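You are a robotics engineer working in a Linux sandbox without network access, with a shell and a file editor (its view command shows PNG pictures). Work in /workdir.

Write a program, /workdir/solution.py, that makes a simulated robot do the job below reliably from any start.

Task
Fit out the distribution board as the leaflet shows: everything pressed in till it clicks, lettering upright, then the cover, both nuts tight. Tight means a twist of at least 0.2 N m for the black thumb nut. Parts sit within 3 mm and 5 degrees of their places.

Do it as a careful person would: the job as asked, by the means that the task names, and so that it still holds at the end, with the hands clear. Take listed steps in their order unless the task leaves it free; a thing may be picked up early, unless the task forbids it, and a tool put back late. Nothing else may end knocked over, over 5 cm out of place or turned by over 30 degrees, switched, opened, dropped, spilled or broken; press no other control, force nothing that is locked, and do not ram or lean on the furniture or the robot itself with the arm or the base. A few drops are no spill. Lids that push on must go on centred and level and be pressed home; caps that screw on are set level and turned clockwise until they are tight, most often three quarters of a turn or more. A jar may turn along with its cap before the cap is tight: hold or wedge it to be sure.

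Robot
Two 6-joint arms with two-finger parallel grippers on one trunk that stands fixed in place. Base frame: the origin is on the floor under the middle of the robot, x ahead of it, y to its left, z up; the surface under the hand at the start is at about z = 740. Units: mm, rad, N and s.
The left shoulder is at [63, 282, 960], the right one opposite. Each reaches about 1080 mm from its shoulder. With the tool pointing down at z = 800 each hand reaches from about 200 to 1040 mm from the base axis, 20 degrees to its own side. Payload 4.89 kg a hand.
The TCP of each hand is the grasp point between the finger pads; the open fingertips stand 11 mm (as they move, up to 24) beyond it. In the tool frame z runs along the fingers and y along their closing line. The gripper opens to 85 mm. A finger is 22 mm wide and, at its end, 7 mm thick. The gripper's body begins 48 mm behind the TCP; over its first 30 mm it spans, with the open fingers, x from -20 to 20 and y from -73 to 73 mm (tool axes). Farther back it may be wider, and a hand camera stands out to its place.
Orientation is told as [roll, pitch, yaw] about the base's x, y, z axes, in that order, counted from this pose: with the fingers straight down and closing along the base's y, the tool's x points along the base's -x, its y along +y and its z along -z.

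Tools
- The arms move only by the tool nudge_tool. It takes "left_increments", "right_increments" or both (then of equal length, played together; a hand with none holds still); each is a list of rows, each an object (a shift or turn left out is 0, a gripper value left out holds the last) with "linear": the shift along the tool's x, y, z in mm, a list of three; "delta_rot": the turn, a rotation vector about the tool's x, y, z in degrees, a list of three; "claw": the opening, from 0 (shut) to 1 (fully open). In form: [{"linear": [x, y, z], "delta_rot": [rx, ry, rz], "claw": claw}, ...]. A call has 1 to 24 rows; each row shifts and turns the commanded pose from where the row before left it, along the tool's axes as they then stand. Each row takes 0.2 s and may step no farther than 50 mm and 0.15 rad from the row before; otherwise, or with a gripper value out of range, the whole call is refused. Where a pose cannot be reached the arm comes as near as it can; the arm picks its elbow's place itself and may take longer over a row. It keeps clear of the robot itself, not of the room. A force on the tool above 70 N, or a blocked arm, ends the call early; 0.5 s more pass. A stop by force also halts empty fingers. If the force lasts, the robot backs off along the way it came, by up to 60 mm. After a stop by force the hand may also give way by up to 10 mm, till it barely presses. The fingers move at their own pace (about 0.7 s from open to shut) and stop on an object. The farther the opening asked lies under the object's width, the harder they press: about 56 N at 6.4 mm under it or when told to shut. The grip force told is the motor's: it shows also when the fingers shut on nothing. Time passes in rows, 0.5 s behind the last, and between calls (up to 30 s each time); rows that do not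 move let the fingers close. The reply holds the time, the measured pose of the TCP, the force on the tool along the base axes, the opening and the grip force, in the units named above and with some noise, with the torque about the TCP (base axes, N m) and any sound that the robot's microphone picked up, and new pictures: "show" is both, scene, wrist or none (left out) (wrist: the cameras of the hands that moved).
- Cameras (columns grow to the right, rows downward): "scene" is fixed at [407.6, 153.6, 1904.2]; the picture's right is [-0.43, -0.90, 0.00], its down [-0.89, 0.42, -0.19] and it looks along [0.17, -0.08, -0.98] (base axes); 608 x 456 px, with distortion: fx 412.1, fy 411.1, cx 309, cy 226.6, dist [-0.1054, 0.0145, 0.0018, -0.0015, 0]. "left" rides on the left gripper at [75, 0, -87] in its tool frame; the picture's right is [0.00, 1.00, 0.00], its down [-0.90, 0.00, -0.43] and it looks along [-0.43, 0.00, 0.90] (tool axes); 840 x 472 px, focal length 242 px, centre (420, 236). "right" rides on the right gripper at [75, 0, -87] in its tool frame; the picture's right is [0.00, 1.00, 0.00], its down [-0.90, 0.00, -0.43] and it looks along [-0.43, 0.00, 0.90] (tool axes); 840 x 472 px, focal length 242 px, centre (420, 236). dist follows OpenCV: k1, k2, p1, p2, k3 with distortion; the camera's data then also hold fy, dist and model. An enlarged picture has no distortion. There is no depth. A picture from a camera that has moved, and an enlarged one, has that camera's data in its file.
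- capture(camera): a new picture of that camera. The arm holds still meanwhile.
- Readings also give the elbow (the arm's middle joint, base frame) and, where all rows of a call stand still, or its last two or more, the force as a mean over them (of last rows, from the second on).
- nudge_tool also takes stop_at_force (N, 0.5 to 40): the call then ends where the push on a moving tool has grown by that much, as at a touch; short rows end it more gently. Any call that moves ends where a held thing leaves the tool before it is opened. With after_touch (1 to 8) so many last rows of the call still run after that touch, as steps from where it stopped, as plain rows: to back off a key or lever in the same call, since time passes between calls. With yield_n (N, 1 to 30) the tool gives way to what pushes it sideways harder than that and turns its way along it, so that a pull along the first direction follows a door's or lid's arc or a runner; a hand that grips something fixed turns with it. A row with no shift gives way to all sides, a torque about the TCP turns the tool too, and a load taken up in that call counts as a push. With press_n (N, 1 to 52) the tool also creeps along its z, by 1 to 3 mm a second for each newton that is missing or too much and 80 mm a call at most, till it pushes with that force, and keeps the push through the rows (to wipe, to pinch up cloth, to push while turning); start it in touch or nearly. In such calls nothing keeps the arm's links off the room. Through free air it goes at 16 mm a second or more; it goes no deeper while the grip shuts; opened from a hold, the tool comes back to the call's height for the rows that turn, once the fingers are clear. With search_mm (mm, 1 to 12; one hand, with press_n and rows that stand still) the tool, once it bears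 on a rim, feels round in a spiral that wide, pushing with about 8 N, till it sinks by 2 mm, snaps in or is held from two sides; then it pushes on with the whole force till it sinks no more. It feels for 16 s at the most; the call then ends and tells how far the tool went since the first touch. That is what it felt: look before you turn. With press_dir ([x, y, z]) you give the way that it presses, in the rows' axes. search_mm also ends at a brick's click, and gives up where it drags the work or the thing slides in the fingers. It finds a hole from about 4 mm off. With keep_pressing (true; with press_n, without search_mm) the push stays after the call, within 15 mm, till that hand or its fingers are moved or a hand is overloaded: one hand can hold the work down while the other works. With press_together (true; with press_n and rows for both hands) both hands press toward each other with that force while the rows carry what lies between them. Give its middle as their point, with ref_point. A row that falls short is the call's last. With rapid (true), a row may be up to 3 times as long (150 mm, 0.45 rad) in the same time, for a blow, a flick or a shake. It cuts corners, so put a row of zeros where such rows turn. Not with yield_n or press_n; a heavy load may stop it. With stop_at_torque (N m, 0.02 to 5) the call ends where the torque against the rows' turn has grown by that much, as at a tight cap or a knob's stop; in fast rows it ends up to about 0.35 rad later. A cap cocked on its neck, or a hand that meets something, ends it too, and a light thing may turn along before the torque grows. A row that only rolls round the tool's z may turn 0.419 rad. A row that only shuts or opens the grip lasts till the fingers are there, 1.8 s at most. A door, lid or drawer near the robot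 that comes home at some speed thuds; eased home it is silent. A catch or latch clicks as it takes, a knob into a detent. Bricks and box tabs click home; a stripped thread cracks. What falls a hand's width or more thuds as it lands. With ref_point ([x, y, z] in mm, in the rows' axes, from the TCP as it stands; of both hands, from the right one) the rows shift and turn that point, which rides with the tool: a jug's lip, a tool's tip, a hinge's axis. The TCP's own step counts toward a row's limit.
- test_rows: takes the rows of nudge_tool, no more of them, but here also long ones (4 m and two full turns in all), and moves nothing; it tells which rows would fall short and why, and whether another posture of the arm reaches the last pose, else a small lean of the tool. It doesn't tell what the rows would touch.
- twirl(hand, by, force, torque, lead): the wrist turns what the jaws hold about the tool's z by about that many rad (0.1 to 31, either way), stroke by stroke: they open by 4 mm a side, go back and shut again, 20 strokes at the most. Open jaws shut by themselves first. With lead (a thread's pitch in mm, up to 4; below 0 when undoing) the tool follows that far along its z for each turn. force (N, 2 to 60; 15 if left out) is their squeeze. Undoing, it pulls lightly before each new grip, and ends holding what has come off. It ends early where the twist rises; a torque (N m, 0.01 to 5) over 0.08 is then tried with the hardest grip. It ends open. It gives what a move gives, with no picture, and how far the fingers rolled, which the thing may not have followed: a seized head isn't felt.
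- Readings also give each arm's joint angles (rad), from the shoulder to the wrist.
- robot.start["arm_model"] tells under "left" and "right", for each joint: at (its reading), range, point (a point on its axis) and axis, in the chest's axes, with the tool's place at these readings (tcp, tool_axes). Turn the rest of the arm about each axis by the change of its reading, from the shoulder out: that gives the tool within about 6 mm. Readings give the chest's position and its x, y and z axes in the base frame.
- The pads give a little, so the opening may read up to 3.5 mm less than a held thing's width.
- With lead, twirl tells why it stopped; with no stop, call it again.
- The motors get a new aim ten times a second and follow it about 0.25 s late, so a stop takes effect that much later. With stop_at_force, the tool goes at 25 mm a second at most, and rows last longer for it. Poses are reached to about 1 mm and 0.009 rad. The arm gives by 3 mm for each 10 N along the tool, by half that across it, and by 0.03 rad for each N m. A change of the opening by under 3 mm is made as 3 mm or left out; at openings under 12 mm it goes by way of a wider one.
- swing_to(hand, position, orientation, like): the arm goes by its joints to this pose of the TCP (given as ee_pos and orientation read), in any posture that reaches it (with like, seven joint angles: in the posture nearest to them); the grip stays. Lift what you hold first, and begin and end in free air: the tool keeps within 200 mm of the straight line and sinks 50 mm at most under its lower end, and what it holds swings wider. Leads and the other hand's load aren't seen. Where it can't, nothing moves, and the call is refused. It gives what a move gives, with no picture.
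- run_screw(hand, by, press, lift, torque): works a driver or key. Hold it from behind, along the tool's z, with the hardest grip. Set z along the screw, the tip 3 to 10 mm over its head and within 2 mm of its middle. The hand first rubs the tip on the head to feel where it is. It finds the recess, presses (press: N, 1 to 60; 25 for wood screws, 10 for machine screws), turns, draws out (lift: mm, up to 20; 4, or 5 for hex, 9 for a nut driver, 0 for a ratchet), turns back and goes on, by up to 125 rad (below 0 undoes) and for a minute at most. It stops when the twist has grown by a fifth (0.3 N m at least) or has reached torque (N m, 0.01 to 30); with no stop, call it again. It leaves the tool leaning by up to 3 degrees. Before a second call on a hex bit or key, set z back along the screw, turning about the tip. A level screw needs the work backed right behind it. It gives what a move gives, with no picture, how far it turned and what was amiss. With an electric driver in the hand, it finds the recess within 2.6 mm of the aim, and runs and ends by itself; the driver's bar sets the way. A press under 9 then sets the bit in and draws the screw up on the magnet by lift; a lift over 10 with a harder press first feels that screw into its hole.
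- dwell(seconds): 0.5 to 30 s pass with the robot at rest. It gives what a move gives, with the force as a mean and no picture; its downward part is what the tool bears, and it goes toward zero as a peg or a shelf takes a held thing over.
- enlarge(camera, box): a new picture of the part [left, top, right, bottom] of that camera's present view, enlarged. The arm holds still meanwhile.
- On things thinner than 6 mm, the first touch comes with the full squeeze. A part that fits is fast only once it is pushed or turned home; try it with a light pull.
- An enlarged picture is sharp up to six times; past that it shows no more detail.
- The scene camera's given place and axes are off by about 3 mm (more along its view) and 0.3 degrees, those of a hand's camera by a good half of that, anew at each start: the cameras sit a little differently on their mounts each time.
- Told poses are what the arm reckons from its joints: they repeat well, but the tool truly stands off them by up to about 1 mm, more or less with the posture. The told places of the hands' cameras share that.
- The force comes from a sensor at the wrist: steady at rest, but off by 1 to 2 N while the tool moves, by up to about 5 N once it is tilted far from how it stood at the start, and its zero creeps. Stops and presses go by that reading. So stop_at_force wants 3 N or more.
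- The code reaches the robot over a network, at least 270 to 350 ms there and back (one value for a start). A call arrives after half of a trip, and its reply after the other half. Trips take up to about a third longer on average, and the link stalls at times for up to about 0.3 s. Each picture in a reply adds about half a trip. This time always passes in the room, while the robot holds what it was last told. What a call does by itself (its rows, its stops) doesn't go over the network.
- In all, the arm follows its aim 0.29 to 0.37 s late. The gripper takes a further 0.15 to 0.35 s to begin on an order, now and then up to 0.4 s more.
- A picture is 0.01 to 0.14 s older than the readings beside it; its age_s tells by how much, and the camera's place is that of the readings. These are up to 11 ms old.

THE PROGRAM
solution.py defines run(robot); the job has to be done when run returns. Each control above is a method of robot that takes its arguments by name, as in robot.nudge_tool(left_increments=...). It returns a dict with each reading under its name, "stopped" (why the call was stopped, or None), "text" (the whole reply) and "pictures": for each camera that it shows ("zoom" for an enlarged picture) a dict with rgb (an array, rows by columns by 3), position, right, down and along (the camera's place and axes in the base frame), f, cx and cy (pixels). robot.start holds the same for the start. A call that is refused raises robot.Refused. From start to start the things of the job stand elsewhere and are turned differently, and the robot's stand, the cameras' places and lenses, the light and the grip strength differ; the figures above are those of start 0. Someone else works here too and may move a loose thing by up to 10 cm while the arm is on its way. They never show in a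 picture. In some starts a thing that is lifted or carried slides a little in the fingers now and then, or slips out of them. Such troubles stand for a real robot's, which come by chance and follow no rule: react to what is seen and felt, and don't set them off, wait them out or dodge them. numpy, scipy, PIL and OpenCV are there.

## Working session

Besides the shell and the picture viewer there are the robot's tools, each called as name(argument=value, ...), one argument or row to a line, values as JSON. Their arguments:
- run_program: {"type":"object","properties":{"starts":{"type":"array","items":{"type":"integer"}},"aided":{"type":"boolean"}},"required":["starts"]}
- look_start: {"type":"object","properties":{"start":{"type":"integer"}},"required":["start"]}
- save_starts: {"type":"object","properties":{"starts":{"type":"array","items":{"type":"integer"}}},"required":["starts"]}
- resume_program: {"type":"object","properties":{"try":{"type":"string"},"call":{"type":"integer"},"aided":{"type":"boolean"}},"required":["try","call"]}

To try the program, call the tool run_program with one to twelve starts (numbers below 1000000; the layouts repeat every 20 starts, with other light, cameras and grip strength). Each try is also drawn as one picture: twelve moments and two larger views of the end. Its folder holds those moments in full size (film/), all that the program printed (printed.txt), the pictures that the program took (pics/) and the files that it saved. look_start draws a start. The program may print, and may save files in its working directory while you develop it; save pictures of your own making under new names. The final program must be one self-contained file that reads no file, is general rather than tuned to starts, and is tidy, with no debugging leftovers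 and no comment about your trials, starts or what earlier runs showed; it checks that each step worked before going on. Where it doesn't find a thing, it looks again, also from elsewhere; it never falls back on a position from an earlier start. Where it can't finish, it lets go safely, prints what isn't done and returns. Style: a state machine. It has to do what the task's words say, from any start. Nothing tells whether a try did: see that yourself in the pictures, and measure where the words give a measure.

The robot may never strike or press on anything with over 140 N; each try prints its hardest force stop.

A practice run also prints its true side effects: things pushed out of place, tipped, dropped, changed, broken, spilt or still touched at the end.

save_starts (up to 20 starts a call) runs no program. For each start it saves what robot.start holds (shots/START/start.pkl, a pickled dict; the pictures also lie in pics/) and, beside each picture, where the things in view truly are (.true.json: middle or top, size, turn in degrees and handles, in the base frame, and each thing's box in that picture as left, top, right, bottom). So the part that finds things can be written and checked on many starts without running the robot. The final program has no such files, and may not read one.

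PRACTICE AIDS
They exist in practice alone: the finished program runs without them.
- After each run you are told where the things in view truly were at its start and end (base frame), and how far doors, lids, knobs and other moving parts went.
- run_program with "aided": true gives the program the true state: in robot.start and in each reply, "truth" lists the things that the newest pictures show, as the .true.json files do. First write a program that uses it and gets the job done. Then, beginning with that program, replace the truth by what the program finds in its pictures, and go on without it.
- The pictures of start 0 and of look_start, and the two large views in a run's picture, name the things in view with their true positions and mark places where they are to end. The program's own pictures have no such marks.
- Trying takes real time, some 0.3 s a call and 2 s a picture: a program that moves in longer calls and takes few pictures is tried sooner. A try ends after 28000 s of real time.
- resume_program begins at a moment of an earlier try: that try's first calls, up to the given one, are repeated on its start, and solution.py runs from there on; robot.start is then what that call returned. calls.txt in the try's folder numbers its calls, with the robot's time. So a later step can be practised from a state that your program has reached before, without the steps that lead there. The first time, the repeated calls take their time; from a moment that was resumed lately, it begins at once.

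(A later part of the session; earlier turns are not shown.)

run_program(
  starts=[100,101,102,103,105,106,109,112,113,116,118,119],
)

```text
start 100: the program ran to its end; ended at 1964 s after 857 calls; force stops 1, the hardest at 70 N; side effects: none; picture: runs/016_start100/film.png
truly, at the start (base frame, mm): board cover middle [597.0, -326.0, 773.0], turned 31.0 degrees; neutral bar middle [871.0, 434.0, 748.0], turned 87.0 degrees; earth bar middle [832.0, 291.0, 748.0], turned 97.0 degrees; main switch middle [744.0, 237.0, 758.0], turned 101.0 degrees; surge base middle [689.0, 441.0, 749.0], turned -146.0 degrees; surge cartridge middle [439.0, 302.0, 749.0], turned 78.0 degrees; earth leakage trip middle [947.0, 352.0, 758.0], turned -63.0 degrees; green breaker middle [590.0, 315.0, 777.0], turned -77.0 degrees; red breaker middle [572.0, 186.0, 777.0], turned -85.0 degrees; blue breaker middle [500.0, 229.0, 777.0], turned -87.0 degrees; yellow breaker middle [612.0, 255.0, 777.0], turned -69.0 degrees; comb busbar middle [915.0, -333.0, 750.0], turned 46.0 degrees; black thumb nut middle [806.0, -369.0, 748.0], turned -50.0 degrees; black thumb nut middle [837.0, -305.0, 748.0], turned -104.0 degrees; board leaflet middle [950.0, -29.0, 873.0], turned -96.0 degrees
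truly, at the end (base frame, mm): board cover middle [705.0, 9.0, 801.0], turned -90.0 degrees; neutral bar middle [773.0, 55.0, 766.0], turned 90.0 degrees; earth bar middle [773.0, -35.0, 766.0], turned 90.0 degrees; main switch middle [705.0, 73.0, 791.0], turned -90.0 degrees; surge base middle [705.0, 46.0, 777.0], turned -90.0 degrees; surge cartridge middle [705.0, 45.0, 799.0], turned -90.0 degrees; earth leakage trip middle [705.0, 19.0, 791.0], turned -90.0 degrees; green breaker middle [705.0, -8.0, 791.0], turned -90.0 degrees; red breaker middle [705.0, -26.0, 791.0], turned -90.0 degrees; blue breaker middle [705.0, -44.0, 791.0], turned -90.0 degrees; yellow breaker middle [705.0, -62.0, 791.0], turned -90.0 degrees; comb busbar middle [662.0, -26.0, 800.0], turned -90.0 degrees; black thumb nut middle [639.0, -87.0, 823.0], turned -37.0 degrees; black thumb nut middle [639.0, 107.0, 823.0], turned -86.0 degrees; clear shroud middle [425.0, 780.0, 752.0], turned -90.0 degrees; grey clamp middle [565.0, 780.0, 750.0], turned 0.0 degrees
The board is fitted out.

start 101: the program ran to its end; ended at 1717 s after 695 calls; force stops 0; side effects: none; picture: runs/016_start101/film.png
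truly, at the start (base frame, mm): board cover middle [473.0, -330.0, 773.0], turned -95.0 degrees; neutral bar middle [669.0, 227.0, 748.0], turned 109.0 degrees; earth bar middle [577.0, 151.0, 748.0], turned -174.0 degrees; main switch middle [847.0, 216.0, 758.0], turned -130.0 degrees; surge base middle [737.0, 244.0, 749.0], turned 168.0 degrees; surge cartridge middle [470.0, 293.0, 749.0], turned -142.0 degrees; earth leakage trip middle [660.0, 354.0, 758.0], turned -53.0 degrees; green breaker middle [429.0, 151.0, 777.0], turned -91.0 degrees; red breaker middle [421.0, 51.0, 777.0], turned -104.0 degrees; blue breaker middle [576.0, 280.0, 777.0], turned -89.0 degrees; yellow breaker middle [496.0, 201.0, 777.0], turned -97.0 degrees; comb busbar middle [807.0, -411.0, 750.0], turned -6.0 degrees; black thumb nut middle [654.0, -220.0, 748.0], turned 49.0 degrees; black thumb nut middle [682.0, -374.0, 748.0], turned -134.0 degrees
truly, at the end (base frame, mm): board cover middle [605.0, -40.0, 801.0], turned -90.0 degrees; neutral bar middle [673.0, 5.0, 766.0], turned -90.0 degrees; earth bar middle [673.0, -85.0, 766.0], turned -90.0 degrees; main switch middle [605.0, 23.0, 791.0], turned -90.0 degrees; surge base middle [605.0, -4.0, 777.0], turned -90.0 degrees; surge cartridge middle [605.0, -3.0, 799.0], turned -90.0 degrees; earth leakage trip middle [605.0, -31.0, 791.0], turned -90.0 degrees; green breaker middle [605.0, -58.0, 791.0], turned -90.0 degrees; red breaker middle [605.0, -76.0, 791.0], turned -90.0 degrees; blue breaker middle [605.0, -94.0, 791.0], turned -90.0 degrees; yellow breaker middle [605.0, -112.0, 791.0], turned -90.0 degrees; comb busbar middle [562.0, -76.0, 800.0], turned -90.0 degrees; black thumb nut middle [539.0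, 57.0, 823.0], turned 4.0 degrees; black thumb nut middle [539.0, -137.0, 823.0], turned -127.0 degrees; grey clamp middle [465.0, 730.0, 750.0], turned 0.0 degrees; grey clamp middle [527.0, 730.0, 750.0], turned 0.0 degrees
The board is fitted out.

start 102: the program ran to its end; ended at 1596 s after 648 calls; force stops 0; side effects: none; picture: runs/016_start102/film.png
truly, at the start (base frame, mm): board cover middle [580.0, -331.0, 773.0], turned -61.0 degrees; neutral bar middle [725.0, 194.0, 748.0], turned -66.0 degrees; earth bar middle [711.0, 490.0, 748.0], turned 110.0 degrees; main switch middle [870.0, 399.0, 758.0], turned 4.0 degrees; surge base middle [685.0, 405.0, 749.0], turned -95.0 degrees; surge cartridge middle [476.0, 470.0, 749.0], turned -128.0 degrees; earth leakage trip middle [721.0, 314.0, 758.0], turned 73.0 degrees; green breaker middle [568.0, 295.0, 777.0], turned -100.0 degrees; red breaker middle [635.0, 201.0, 777.0], turned -80.0 degrees; blue breaker middle [568.0, 380.0, 777.0], turned -115.0 degrees; yellow breaker middle [510.0, 210.0, 777.0], turned -65.0 degrees; comb busbar middle [765.0, -462.0, 750.0], turned 69.0 degrees; black thumb nut middle [823.0, -161.0, 748.0], turned -10.0 degrees; black thumb nut middle [785.0, 31.0, 748.0], turned 117.0 degrees
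truly, at the end (base frame, mm): board cover middle [654.0, 9.0, 801.0], turned -90.0 degrees; neutral bar middle [723.0, 55.0, 766.0], turned 90.0 degrees; earth bar middle [723.0, -35.0, 766.0], turned 90.0 degrees; main switch middle [655.0, 73.0, 791.0], turned -90.0 degrees; surge base middle [655.0, 46.0, 777.0], turned -90.0 degrees; surge cartridge middle [655.0, 45.0, 799.0], turned -90.0 degrees; earth leakage trip middle [655.0, 19.0, 791.0], turned -90.0 degrees; green breaker middle [655.0, -8.0, 791.0], turned -90.0 degrees; red breaker middle [655.0, -26.0, 791.0], turned -90.0 degrees; blue breaker middle [655.0, -44.0, 791.0], turned -90.0 degrees; yellow breaker middle [655.0, -62.0, 791.0], turned -90.0 degrees; black thumb nut middle [589.0, -87.0, 823.0], turned -7.0 degrees; black thumb nut middle [589.0, 107.0, 823.0], turned 64.0 degrees; grey clamp middle [515.0, 780.0, 750.0], turned 0.0 degrees; clear shroud middle [375.0, 780.0, 752.0], turned -90.0 degrees
The board is fitted out.

start 103: the program ran to its end; ended at 1719 s after 742 calls; force stops 0; side effects: none; picture: runs/016_start103/film.png
truly, at the start (base frame, mm): board cover middle [521.0, -333.0, 773.0], turned 155.0 degrees; neutral bar middle [648.0, 438.0, 748.0], turned 137.0 degrees; earth bar middle [714.0, 324.0, 748.0], turned -67.0 degrees; main switch middle [806.0, 253.0, 758.0], turned 166.0 degrees; surge base middle [526.0, 427.0, 749.0], turned 48.0 degrees; surge cartridge middle [349.0, 106.0, 749.0], turned 2.0 degrees; earth leakage trip middle [802.0, 373.0, 758.0], turned -54.0 degrees; green breaker middle [495.0, 276.0, 777.0], turned -98.0 degrees; red breaker middle [636.0, 207.0, 777.0], turned -56.0 degrees; blue breaker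 middle [511.0, 328.0, 777.0], turned -83.0 degrees; yellow breaker middle [451.0, 130.0, 777.0], turned -91.0 degrees; comb busbar middle [727.0, -363.0, 750.0], turned 73.0 degrees; black thumb nut middle [698.0, -223.0, 748.0], turned -165.0 degrees; black thumb nut middle [859.0, -376.0, 748.0], turned -175.0 degrees
truly, at the end (base frame, mm): board cover middle [605.0, -39.0, 801.0], turned -90.0 degrees; neutral bar middle [673.0, 5.0, 766.0], turned 90.0 degrees; earth bar middle [673.0, -85.0, 766.0], turned 90.0 degrees; main switch middle [605.0, 23.0, 791.0], turned -90.0 degrees; surge base middle [605.0, -4.0, 777.0], turned -90.0 degrees; surge cartridge middle [605.0, -5.0, 799.0], turned -90.0 degrees; earth leakage trip middle [605.0, -31.0, 791.0], turned -90.0 degrees; green breaker middle [605.0, -58.0, 791.0], turned -90.0 degrees; red breaker middle [605.0, -76.0, 791.0], turned -90.0 degrees; blue breaker middle [605.0, -94.0, 791.0], turned -90.0 degrees; yellow breaker middle [605.0, -112.0, 791.0], turned -90.0 degrees; comb busbar middle [562.0, -76.0, 800.0], turned -90.0 degrees; black thumb nut middle [539.0, 57.0, 823.0], turned -117.0 degrees; black thumb nut middle [859.0, -376.0, 748.0], turned -175.0 degrees; grey clamp middle [465.0, 730.0, 750.0], turned 0.0 degrees; grey clamp middle [527.0, 730.0, 750.0], turned 0.0 degrees
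Not done, because the thumb nut could not be fitted. Still to fit: thumb nut, thumb nut.

start 105: the program ran to its end; ended at 1781 s after 787 calls; force stops 0; side effects: none; picture: runs/016_start105/film.png
truly, at the start (base frame, mm): board cover middle [644.0, -363.0, 773.0], turned -125.0 degrees; neutral bar middle [810.0, 345.0, 748.0], turned -152.0 degrees; earth bar middle [757.0, 139.0, 748.0], turned 165.0 degrees; main switch middle [754.0, 226.0, 758.0], turned 12.0 degrees; surge base middle [680.0, 359.0, 749.0], turned -178.0 degrees; surge cartridge middle [483.0, 216.0, 749.0], turned 157.0 degrees; earth leakage trip middle [1025.0, 253.0, 758.0], turned 146.0 degrees; green breaker middle [651.0, 253.0, 777.0], turned -84.0 degrees; red breaker middle [538.0, 115.0, 777.0], turned -96.0 degrees; blue breaker middle [557.0, 325.0, 777.0], turned -101.0 degrees; yellow breaker middle [643.0, 200.0, 777.0], turned -65.0 degrees; comb busbar middle [880.0, -501.0, 750.0], turned 23.0 degrees; black thumb nut middle [531.0, -34.0, 748.0], turned 80.0 degrees; black thumb nut middle [846.0, 17.0, 748.0], turned -88.0 degrees
truly, at the end (base frame, mm): board cover middle [705.0, -39.0, 801.0], turned -90.0 degrees; neutral bar middle [773.0, 5.0, 766.0], turned -90.0 degrees; earth bar middle [773.0, -85.0, 766.0], turned 90.0 degrees; main switch middle [705.0, 23.0, 791.0], turned -90.0 degrees; surge base middle [705.0, -4.0, 777.0], turned -90.0 degrees; surge cartridge middle [705.0, -4.0, 799.0], turned -90.0 degrees; earth leakage trip middle [705.0, -31.0, 791.0], turned -90.0 degrees; green breaker middle [705.0, -58.0, 791.0], turned -90.0 degrees; red breaker middle [705.0, -76.0, 791.0], turned -90.0 degrees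; blue breaker middle [705.0, -94.0, 791.0], turned -90.0 degrees; yellow breaker middle [705.0, -112.0, 791.0], turned -90.0 degrees; comb busbar middle [662.0, -76.0, 800.0], turned -90.0 degrees; black thumb nut middle [639.0, 57.0, 823.0], turned 156.0 degrees; black thumb nut middle [846.0, 17.0, 748.0], turned -88.0 degrees; clear shroud middle [425.0, 730.0, 752.0], turned -90.0 degrees; grey clamp middle [565.0, 730.0, 750.0], turned 0.0 degrees
Not done, because the thumb nut could not be fitted. Still to fit: thumb nut, thumb nut.

start 106: the program ran to its end; ended at 1783 s after 773 calls; force stops 0; side effects: none; picture: runs/016_start106/film.png
truly, at the start (base frame, mm): board cover middle [416.0, -359.0, 773.0], turned 170.0 degrees; neutral bar middle [873.0, 234.0, 748.0], turned 41.0 degrees; earth bar middle [685.0, 175.0, 748.0], turned 116.0 degrees; main switch middle [814.0, 333.0, 758.0], turned -170.0 degrees; surge base middle [375.0, 356.0, 749.0], turned -54.0 degrees; surge cartridge middle [719.0, 352.0, 749.0], turned -83.0 degrees; earth leakage trip middle [743.0, -42.0, 777.0], turned -6.0 degrees; green breaker middle [500.0, 253.0, 777.0], turned -67.0 degrees; red breaker middle [546.0, 154.0, 777.0], turned -78.0 degrees; blue breaker middle [630.0, 353.0, 777.0], turned -110.0 degrees; yellow breaker middle [535.0, 205.0, 777.0], turned -90.0 degrees; comb busbar middle [754.0, -507.0, 750.0], turned 75.0 degrees; black thumb nut middle [436.0, -123.0, 748.0], turned 68.0 degrees; black thumb nut middle [725.0, -266.0, 748.0], turned -87.0 degrees; board leaflet middle [879.0, -40.0, 873.0], turned -90.0 degrees
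truly, at the end (base frame, mm): board cover middle [604.0, -40.0, 801.0], turned -90.0 degrees; neutral bar middle [673.0, 5.0, 766.0], turned 90.0 degrees; earth bar middle [673.0, -85.0, 766.0], turned -90.0 degrees; main switch middle [605.0, 23.0, 791.0], turned -90.0 degrees; surge base middle [605.0, -4.0, 777.0], turned -90.0 degrees; surge cartridge middle [605.0, -4.0, 799.0], turned -90.0 degrees; earth leakage trip middle [605.0, -31.0, 791.0], turned -90.0 degrees; green breaker middle [605.0, -58.0, 791.0], turned -90.0 degrees; red breaker middle [605.0, -76.0, 791.0], turned -90.0 degrees; blue breaker middle [605.0, -94.0, 791.0], turned -90.0 degrees; yellow breaker middle [605.0, -112.0, 791.0], turned -90.0 degrees; comb busbar middle [562.0, -76.0, 800.0], turned -90.0 degrees; black thumb nut middle [539.0, 57.0, 823.0], turned 64.0 degrees; black thumb nut middle [539.0, -137.0, 823.0], turned -67.0 degrees; grey clamp middle [465.0, 730.0, 750.0], turned 0.0 degrees; grey clamp middle [527.0, 730.0, 750.0], turned 0.0 degrees
The board is fitted out.

start 109: the program ran to its end; ended at 2071 s after 956 calls; force stops 0; side effects: none; picture: runs/016_start109/film.png
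truly, at the start (base frame, mm): board cover middle [615.0, -382.0, 773.0], turned 83.0 degrees; neutral bar middle [648.0, 477.0, 748.0], turned 53.0 degrees; earth bar middle [772.0, 166.0, 748.0], turned -74.0 degrees; main switch middle [827.0, 397.0, 758.0], turned -17.0 degrees; surge base middle [520.0, 123.0, 749.0], turned 158.0 degrees; surge cartridge middle [900.0, 237.0, 749.0], turned -41.0 degrees; earth leakage trip middle [424.0, 86.0, 758.0], turned 142.0 degrees; green breaker middle [621.0, 258.0, 777.0], turned -102.0 degrees; red breaker middle [648.0, 149.0, 777.0], turned -86.0 degrees; blue breaker middle [658.0, 315.0, 777.0], turned -100.0 degrees; yellow breaker middle [663.0, 213.0, 777.0], turned -92.0 degrees; comb busbar middle [974.0, -416.0, 750.0], turned -21.0 degrees; black thumb nut middle [518.0, -1.0, 748.0], turned 82.0 degrees; black thumb nut middle [841.0, -281.0, 748.0], turned 75.0 degrees
truly, at the end (base frame, mm): board cover middle [704.0, -39.0, 801.0], turned -90.0 degrees; neutral bar middle [773.0, 5.0, 766.0], turned 90.0 degrees; earth bar middle [773.0, -85.0, 766.0], turned -90.0 degrees; main switch middle [705.0, 23.0, 791.0], turned -90.0 degrees; surge base middle [705.0, -4.0, 777.0], turned -90.0 degrees; surge cartridge middle [705.0, -4.0, 799.0], turned -90.0 degrees; earth leakage trip middle [705.0, -31.0, 791.0], turned -90.0 degrees; green breaker middle [705.0, -58.0, 791.0], turned -90.0 degrees; red breaker middle [705.0, -76.0, 791.0], turned -90.0 degrees; blue breaker middle [705.0, -94.0, 791.0], turned -90.0 degrees; yellow breaker middle [705.0, -112.0, 791.0], turned -90.0 degrees; comb busbar middle [662.0, -76.0, 800.0], turned -90.0 degrees; black thumb nut middle [639.0, 57.0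, 823.0], turned 65.0 degrees; black thumb nut middle [841.0, -281.0, 748.0], turned 75.0 degrees; clear shroud middle [425.0, 730.0, 752.0], turned -90.0 degrees; grey clamp middle [565.0, 730.0, 750.0], turned 0.0 degrees
Not done, because the thumb nut could not be fitted. Still to fit: thumb nut, thumb nut.

start 112: the program ran to its end; ended at 1598 s after 653 calls; force stops 0; side effects: none; picture: runs/016_start112/film.png
truly, at the start (base frame, mm): board cover middle [467.0, -355.0, 773.0], turned 139.0 degrees; neutral bar middle [395.0, 240.0, 748.0], turned 98.0 degrees; earth bar middle [806.0, 292.0, 748.0], turned 137.0 degrees; main switch middle [669.0, 226.0, 758.0], turned 38.0 degrees; surge base middle [718.0, 448.0, 749.0], turned -68.0 degrees; surge cartridge middle [687.0, 364.0, 749.0], turned 29.0 degrees; earth leakage trip middle [927.0, 360.0, 758.0], turned -4.0 degrees; green breaker middle [476.0, 182.0, 777.0], turned -91.0 degrees; red breaker middle [575.0, 185.0, 777.0], turned -80.0 degrees; blue breaker middle [589.0, 356.0, 777.0], turned -61.0 degrees; yellow breaker middle [492.0, 240.0, 777.0], turned -99.0 degrees; comb busbar middle [731.0, -234.0, 750.0], turned -84.0 degrees; black thumb nut middle [433.0, -86.0, 748.0], turned -18.0 degrees; black thumb nut middle [907.0, -288.0, 748.0], turned 61.0 degrees
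truly, at the end (base frame, mm): board cover middle [655.0, 9.0, 801.0], turned -90.0 degrees; neutral bar middle [723.0, 55.0, 766.0], turned 90.0 degrees; earth bar middle [723.0, -35.0, 766.0], turned -90.0 degrees; main switch middle [655.0, 73.0, 791.0], turned -90.0 degrees; surge base middle [655.0, 46.0, 777.0], turned -90.0 degrees; surge cartridge middle [655.0, 45.0, 799.0], turned -90.0 degrees; earth leakage trip middle [655.0, 19.0, 791.0], turned -90.0 degrees; green breaker middle [655.0, -8.0, 791.0], turned -90.0 degrees; red breaker middle [655.0, -26.0, 791.0], turned -90.0 degrees; blue breaker middle [655.0, -44.0, 791.0], turned -90.0 degrees; yellow breaker middle [655.0, -62.0, 791.0], turned -90.0 degrees; comb busbar middle [612.0, -26.0, 800.0], turned -90.0 degrees; black thumb nut middle [589.0, 107.0, 823.0], turned -26.0 degrees; black thumb nut middle [589.0, -87.0, 823.0], turned 79.0 degrees; grey clamp middle [515.0, 780.0, 750.0], turned 0.0 degrees; clear shroud middle [375.0, 780.0, 752.0], turned -90.0 degrees
The board is fitted out.

start 113: the program ran to its end; ended at 1569 s after 672 calls; force stops 0; side effects: none; picture: runs/016_start113/film.png
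truly, at the start (base frame, mm): board cover middle [469.0, -358.0, 773.0], turned -148.0 degrees; neutral bar middle [902.0, 238.0, 748.0], turned 87.0 degrees; earth bar middle [750.0, 80.0, 748.0], turned 75.0 degrees; main switch middle [708.0, 440.0, 758.0], turned -18.0 degrees; surge base middle [515.0, 430.0, 749.0], turned 168.0 degrees; surge cartridge middle [681.0, 142.0, 749.0], turned -124.0 degrees; earth leakage trip middle [697.0, 254.0, 758.0], turned -31.0 degrees; green breaker middle [451.0, 268.0, 777.0], turned -70.0 degrees; red breaker middle [440.0, 136.0, 777.0], turned -109.0 degrees; blue breaker middle [485.0, 330.0, 777.0], turned -89.0 degrees; yellow breaker middle [564.0, 199.0, 777.0], turned -69.0 degrees; comb busbar middle [670.0, -391.0, 750.0], turned 110.0 degrees; black thumb nut middle [850.0, -464.0, 748.0], turned 105.0 degrees; black thumb nut middle [695.0, -259.0, 748.0], turned -146.0 degrees
truly, at the end (base frame, mm): board cover middle [605.0, -40.0, 801.0], turned -90.0 degrees; neutral bar middle [673.0, 5.0, 766.0], turned -90.0 degrees; earth bar middle [673.0, -85.0, 767.0], turned -90.0 degrees; main switch middle [605.0, 23.0, 791.0], turned -90.0 degrees; surge base middle [605.0, -4.0, 777.0], turned -90.0 degrees; surge cartridge middle [605.0, -4.0, 799.0], turned -90.0 degrees; earth leakage trip middle [605.0, -31.0, 791.0], turned -90.0 degrees; green breaker middle [605.0, -58.0, 791.0], turned -90.0 degrees; red breaker middle [605.0, -76.0, 791.0], turned -90.0 degrees; blue breaker middle [605.0, -94.0, 791.0], turned -90.0 degrees; yellow breaker middle [605.0, -112.0, 791.0], turned -90.0 degrees; comb busbar middle [562.0, -76.0, 800.0], turned -90.0 degrees; black thumb nut middle [539.0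, -137.0, 823.0], turned 115.0 degrees; black thumb nut middle [539.0, 57.0, 823.0], turned -117.0 degrees; grey clamp middle [465.0, 730.0, 750.0], turned 0.0 degrees; grey clamp middle [527.0, 730.0, 750.0], turned 0.0 degrees
The board is fitted out.

start 116: the program ran to its end; ended at 1635 s after 668 calls; force stops 0; side effects: none; picture: runs/016_start116/film.png
truly, at the start (base frame, mm): board cover middle [515.0, -344.0, 773.0], turned -84.0 degrees; neutral bar middle [649.0, 381.0, 748.0], turned 38.0 degrees; earth bar middle [954.0, 240.0, 748.0], turned -28.0 degrees; main switch middle [732.0, 170.0, 758.0], turned -8.0 degrees; surge base middle [495.0, 366.0, 749.0], turned 149.0 degrees; surge cartridge middle [869.0, 355.0, 749.0], turned 172.0 degrees; earth leakage trip middle [730.0, 274.0, 777.0], turned -111.0 degrees; green breaker middle [530.0, 271.0, 777.0], turned -92.0 degrees; red breaker middle [558.0, 141.0, 777.0], turned -101.0 degrees; blue breaker middle [467.0, 211.0, 777.0], turned -99.0 degrees; yellow breaker middle [604.0, 205.0, 777.0], turned -99.0 degrees; comb busbar middle [773.0, -378.0, 750.0], turned -40.0 degrees; black thumb nut middle [689.0, -245.0, 748.0], turned -62.0 degrees; black thumb nut middle [860.0, -435.0, 748.0], turned 129.0 degrees; parts box middle [970.0, 440.0, 765.0], turned -86.0 degrees
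truly, at the end (base frame, mm): board cover middle [655.0, -40.0, 801.0], turned -90.0 degrees; neutral bar middle [723.0, 5.0, 766.0], turned 90.0 degrees; earth bar middle [723.0, -85.0, 766.0], turned -90.0 degrees; main switch middle [655.0, 23.0, 791.0], turned -90.0 degrees; surge base middle [655.0, -4.0, 777.0], turned -90.0 degrees; surge cartridge middle [655.0, -5.0, 799.0], turned -90.0 degrees; earth leakage trip middle [655.0, -31.0, 791.0], turned -90.0 degrees; green breaker middle [655.0, -58.0, 791.0], turned -90.0 degrees; red breaker middle [655.0, -76.0, 791.0], turned -90.0 degrees; blue breaker middle [655.0, -94.0, 791.0], turned -90.0 degrees; yellow breaker middle [655.0, -112.0, 791.0], turned -90.0 degrees; comb busbar middle [612.0, -76.0, 800.0], turned -90.0 degrees; black thumb nut middle [589.0, 57.0, 823.0], turned -58.0 degrees; black thumb nut middle [589.0, -137.0, 823.0], turned 143.0 degrees; grey clamp middle [515.0, 730.0, 750.0], turned 0.0 degrees; clear shroud middle [375.0, 730.0, 752.0], turned -90.0 degrees
The board is fitted out.

start 118: the program ran to its end; ended at 1583 s after 628 calls; force stops 0; side effects: none; picture: runs/016_start118/film.png
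truly, at the start (base frame, mm): board cover middle [589.0, -467.0, 773.0], turned -26.0 degrees; neutral bar middle [709.0, 171.0, 748.0], turned -79.0 degrees; earth bar middle [770.0, 309.0, 748.0], turned -103.0 degrees; main switch middle [810.0, 92.0, 758.0], turned 72.0 degrees; surge base middle [884.0, 256.0, 749.0], turned -23.0 degrees; surge cartridge middle [516.0, 37.0, 749.0], turned 176.0 degrees; earth leakage trip middle [528.0, -105.0, 758.0], turned -74.0 degrees; green breaker middle [515.0, 203.0, 777.0], turned -73.0 degrees; red breaker middle [690.0, 84.0, 777.0], turned -91.0 degrees; blue breaker middle [642.0, 265.0, 777.0], turned -86.0 degrees; yellow breaker middle [621.0, 176.0, 777.0], turned -88.0 degrees; comb busbar middle [802.0, -361.0, 750.0], turned 174.0 degrees; black thumb nut middle [824.0, -287.0, 748.0], turned -56.0 degrees; black thumb nut middle [836.0, -434.0, 748.0], turned -179.0 degrees
truly, at the end (base frame, mm): board cover middle [705.0, -90.0, 801.0], turned -90.0 degrees; neutral bar middle [773.0, -45.0, 766.0], turned 90.0 degrees; earth bar middle [773.0, -135.0, 766.0], turned -90.0 degrees; main switch middle [705.0, -27.0, 791.0], turned -90.0 degrees; surge base middle [705.0, -54.0, 777.0], turned -90.0 degrees; surge cartridge middle [705.0, -54.0, 799.0], turned -90.0 degrees; earth leakage trip middle [705.0, -81.0, 791.0], turned -90.0 degrees; green breaker middle [705.0, -108.0, 791.0], turned -90.0 degrees; red breaker middle [705.0, -126.0, 791.0], turned -90.0 degrees; blue breaker middle [705.0, -144.0, 791.0], turned -90.0 degrees; yellow breaker middle [705.0, -162.0, 791.0], turned -90.0 degrees; comb busbar middle [662.0, -126.0, 800.0], turned -90.0 degrees; black thumb nut middle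 [639.0, 7.0, 823.0], turned -28.0 degrees; black thumb nut middle [639.0, -187.0, 823.0], turned 172.0 degrees; clear shroud middle [425.0, 680.0, 752.0], turned -90.0 degrees; grey clamp middle [565.0, 680.0, 750.0], turned 0.0 degrees
The board is fitted out.

start 119: the program ran to its end; ended at 1696 s after 726 calls; force stops 0; side effects: none; picture: runs/016_start119/film.png
truly, at the start (base frame, mm): board cover middle [614.0, -428.0, 773.0], turned 133.0 degrees; neutral bar middle [796.0, 154.0, 748.0], turned -86.0 degrees; earth bar middle [839.0, 359.0, 748.0], turned 20.0 degrees; main switch middle [691.0, 255.0, 758.0], turned 79.0 degrees; surge cartridge middle [578.0, 457.0, 749.0], turned 32.0 degrees; earth leakage trip middle [891.0, 271.0, 758.0], turned 22.0 degrees; green breaker middle [472.0, 261.0, 777.0], turned -100.0 degrees; red breaker middle [648.0, 133.0, 777.0], turned -86.0 degrees; blue breaker middle [585.0, 282.0, 777.0], turned -101.0 degrees; yellow breaker middle [504.0, 176.0, 777.0], turned -56.0 degrees; comb busbar middle [800.0, -197.0, 750.0], turned 91.0 degrees; black thumb nut middle [937.0, -338.0, 748.0], turned -127.0 degrees; black thumb nut middle [788.0, -38.0, 748.0], turned 77.0 degrees; parts box middle [970.0, 440.0, 765.0], turned -86.0 degrees; board leaflet middle [929.0, -40.0, 873.0], turned -90.0 degrees
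truly, at the end (base frame, mm): board cover middle [655.0, -40.0, 801.0], turned -90.0 degrees; neutral bar middle [723.0, 5.0, 766.0], turned 90.0 degrees; earth bar middle [723.0, -85.0, 766.0], turned 90.0 degrees; main switch middle [655.0, 23.0, 791.0], turned -90.0 degrees; surge cartridge middle [655.0, -5.0, 799.0], turned -90.0 degrees; earth leakage trip middle [655.0, -31.0, 791.0], turned -90.0 degrees; green breaker middle [655.0, -58.0, 791.0], turned -90.0 degrees; red breaker middle [655.0, -76.0, 791.0], turned -90.0 degrees; blue breaker middle [655.0, -94.0, 791.0], turned -90.0 degrees; yellow breaker middle [655.0, -112.0, 791.0], turned -90.0 degrees; comb busbar middle [612.0, -76.0, 800.0], turned -90.0 degrees; black thumb nut middle [589.0, -137.0, 823.0], turned -161.0 degrees; black thumb nut middle [589.0, 57.0, 823.0], turned 94.0 degrees; grey clamp middle [515.0, 730.0, 750.0], turned 0.0 degrees; clear shroud middle [375.0, 730.0, 752.0], turned -90.0 degrees; grey clamp middle [577.0, 730.0, 750.0], turned 0.0 degrees
The board is fitted out.
```

```bash
cd /workdir; export OMP_NUM_THREADS=1 OPENBLAS_NUM_THREADS=1; python3 dev/sum.py 016 | tail -60; wc -l src/*; ls runs | tail -14
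```

```text
016_start100 t=1959 real=2040 The board is fitted out. 
      neutral bar: agdagd <Dropped:set_down/travel> DROP@57  SEEK@59 ag <Blocked:grasp> BACK@74  SEEK@75 agdagbnp*v 
      earth bar: agdag <Dropped:grasp/go> DROP@162  SEEK@164 agdagbnp*v 
      surge cartridge: iagd <Dropped:set_down/travel> DROP@341  SEEK@343 iagdagbnp*v 
      earth leakage trip: agd <Dropped:set_down/travel> DROP@421  SEEK@423 aagdagbnp*v 
      green breaker: ag <Dropped:grasp/go> DROP@491  SEEK@493 agdagbnp*v 
      yellow breaker: agdag <Dropped:grasp/go> DROP@647  SEEK@649 agdagbnp*v 
      cover: ag <Dropped:grasp/go> DROP@760  SEEK@762 agbnpv 
      thumb nut: agbntsvagbntsvF
016_start101 t=1711 real=1869 The board is fitted out. 
      neutral bar: agd <Dropped:set_down/travel> DROP@40  SEEK@42  
      blue breaker: agd <Dropped:set_down/travel> DROP@60  
      neutral bar:  SEEK@62 agdagdagbnp*v 
      thumb nut: agbntsvagbntsvF
016_start102 t=1591 real=1753 The board is fitted out. 
      thumb nut: agbntsvagbntsvF
016_start103 t=1715 real=1874 Not done, because the thumb nut could not be fitted. Still to fit: thumb nut, thumb nut. 
      surge cartridge: iagdiagdagbnp*v 
      thumb nut: agbntsvag <Dropped:grasp/go> DROP@632  SEEK@634 ag <Dropped:grasp/go> DROP@651  SEEK@653 ag <Dropped:grasp/go> DROP@670  SEEK@672 ag <Dropped:grasp/go> DROP@688  SEEK@690 ag <Dropped:grasp/go> DROP@705  SEEK@707 ag <Dropped:grasp/go> DROP@720  SEEK@722 ag <Dropped:grasp/go> DROP@739 F
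016_start105 t=1766 real=1925 Not done, because the thumb nut could not be fitted. Still to fit: thumb nut, thumb nut. 
      earth leakage trip: agda SEEK@353 agdagbnp*v 
      comb busbar: ag <Blocked:grasp> BACK@550  SEEK@551 agbnpvP*v 
      thumb nut: agbntsva SEEK@662 agbntsvag <Dropped:grasp/go> DROP@707  SEEK@709 ag <Dropped:grasp/go> DROP@726  SEEK@728 ag <Dropped:grasp/go> DROP@741  SEEK@743 ag <Dropped:grasp/go> DROP@760  SEEK@762 ag <Dropped:grasp/go> DROP@779  SEEK@781 F
016_start106 t=1778 real=1912 The board is fitted out. 
      main switch: agdagb <Dropped:bring/travel> DROP@265  SEEK@267 agdagbnp*v 
      surge cartridge: iagdagb(thud) <Dropped:bring/travel> DROP@362  SEEK@364 iagdagbnp*v 
      blue breaker: ag <Dropped:grasp/go> DROP@536  SEEK@538 ag <Dropped:grasp/go> DROP@554  SEEK@556 agbnp*v 
      thumb nut: agbntsvagbntsvF
016_start109 t=2067 real=2097 Not done, because the thumb nut could not be fitted. Still to fit: thumb nut, thumb nut. 
      neutral bar: agdagb <Dropped:bring/travel> DROP@56  SEEK@58 agdagda SEEK@107 agbnp*v 
      earth bar: agdagdagb <Dropped:bring/travel> DROP@198  SEEK@200 agdagbnp*v 
      surge cartridge: iag <Blocked:grasp> BACK@398  SEEK@399 iagdagbnp*v 
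      red breaker: agb(thud) <Dropped:bring/travel> DROP@577  SEEK@579 agdagbn OUT@627 np*v 
      cover: ag <Dropped:grasp/go> DROP@764  SEEK@766 agbnpv 
      thumb nut: agbntsvag <Dropped:grasp/go> DROP@845  SEEK@847 ag <Dropped:grasp/go> DROP@864  SEEK@866 ag <Dropped:grasp/go> DROP@881  SEEK@883 ag <Dropped:grasp/go> DROP@900  SEEK@902 ag <Dropped:grasp/go> DROP@919  SEEK@921 ag <Dropped:grasp/go> DROP@934  SEEK@936 ag <Dropped:grasp/go> DROP@953 F
016_start112 t=1592 real=1759 The board is fitted out. 
      thumb nut: agbntsvagbntsvF
016_start113 t=1564 real=1759 The board is fitted out. 
      earth bar: ag <Blocked:grasp> BACK@105  SEEK@106 agdagdagbnp*(pop)v 
      thumb nut: agbntsvagbntsvF
016_start116 t=1629 real=1801 The board is fitted out. 
      earth bar: agd <Dropped:set_down/travel> DROP@102  SEEK@104 agdagd <Dropped:set_down/travel> DROP@138  SEEK@140 agdagbnp*v 
      thumb nut: agbntsvagbntsvF
016_start118 t=1578 real=1738 The board is fitted out. 
      thumb nut: agbntsvagbntsvF
016_start119 t=1691 real=1832 The board is fitted out. 
      earth bar: agdagdagb <Dropped:bring/travel> DROP@143  SEEK@145 agdagdagbnp*v 
      yellow breaker: ag <Dropped:grasp/go> DROP@557  SEEK@559 agbnp*v 
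      thumb nut: agbntsvagbntsvF
   111 src/10_geometry.py
   147 src/20_shapes.py
   191 src/25_parts.py
   172 src/30_view.py
   448 src/35_find.py
   255 src/40_arm.py
    63 src/45_room.py
   311 src/50_plan.py
    48 src/55_leaflet.py
   547 src/60_job.py
  2293 total
015_start64
015_start70
016_start100
016_start101
016_start102
016_start103
016_start105
016_start106
016_start109
016_start112
016_start113
016_start116
016_start118
016_start119
```

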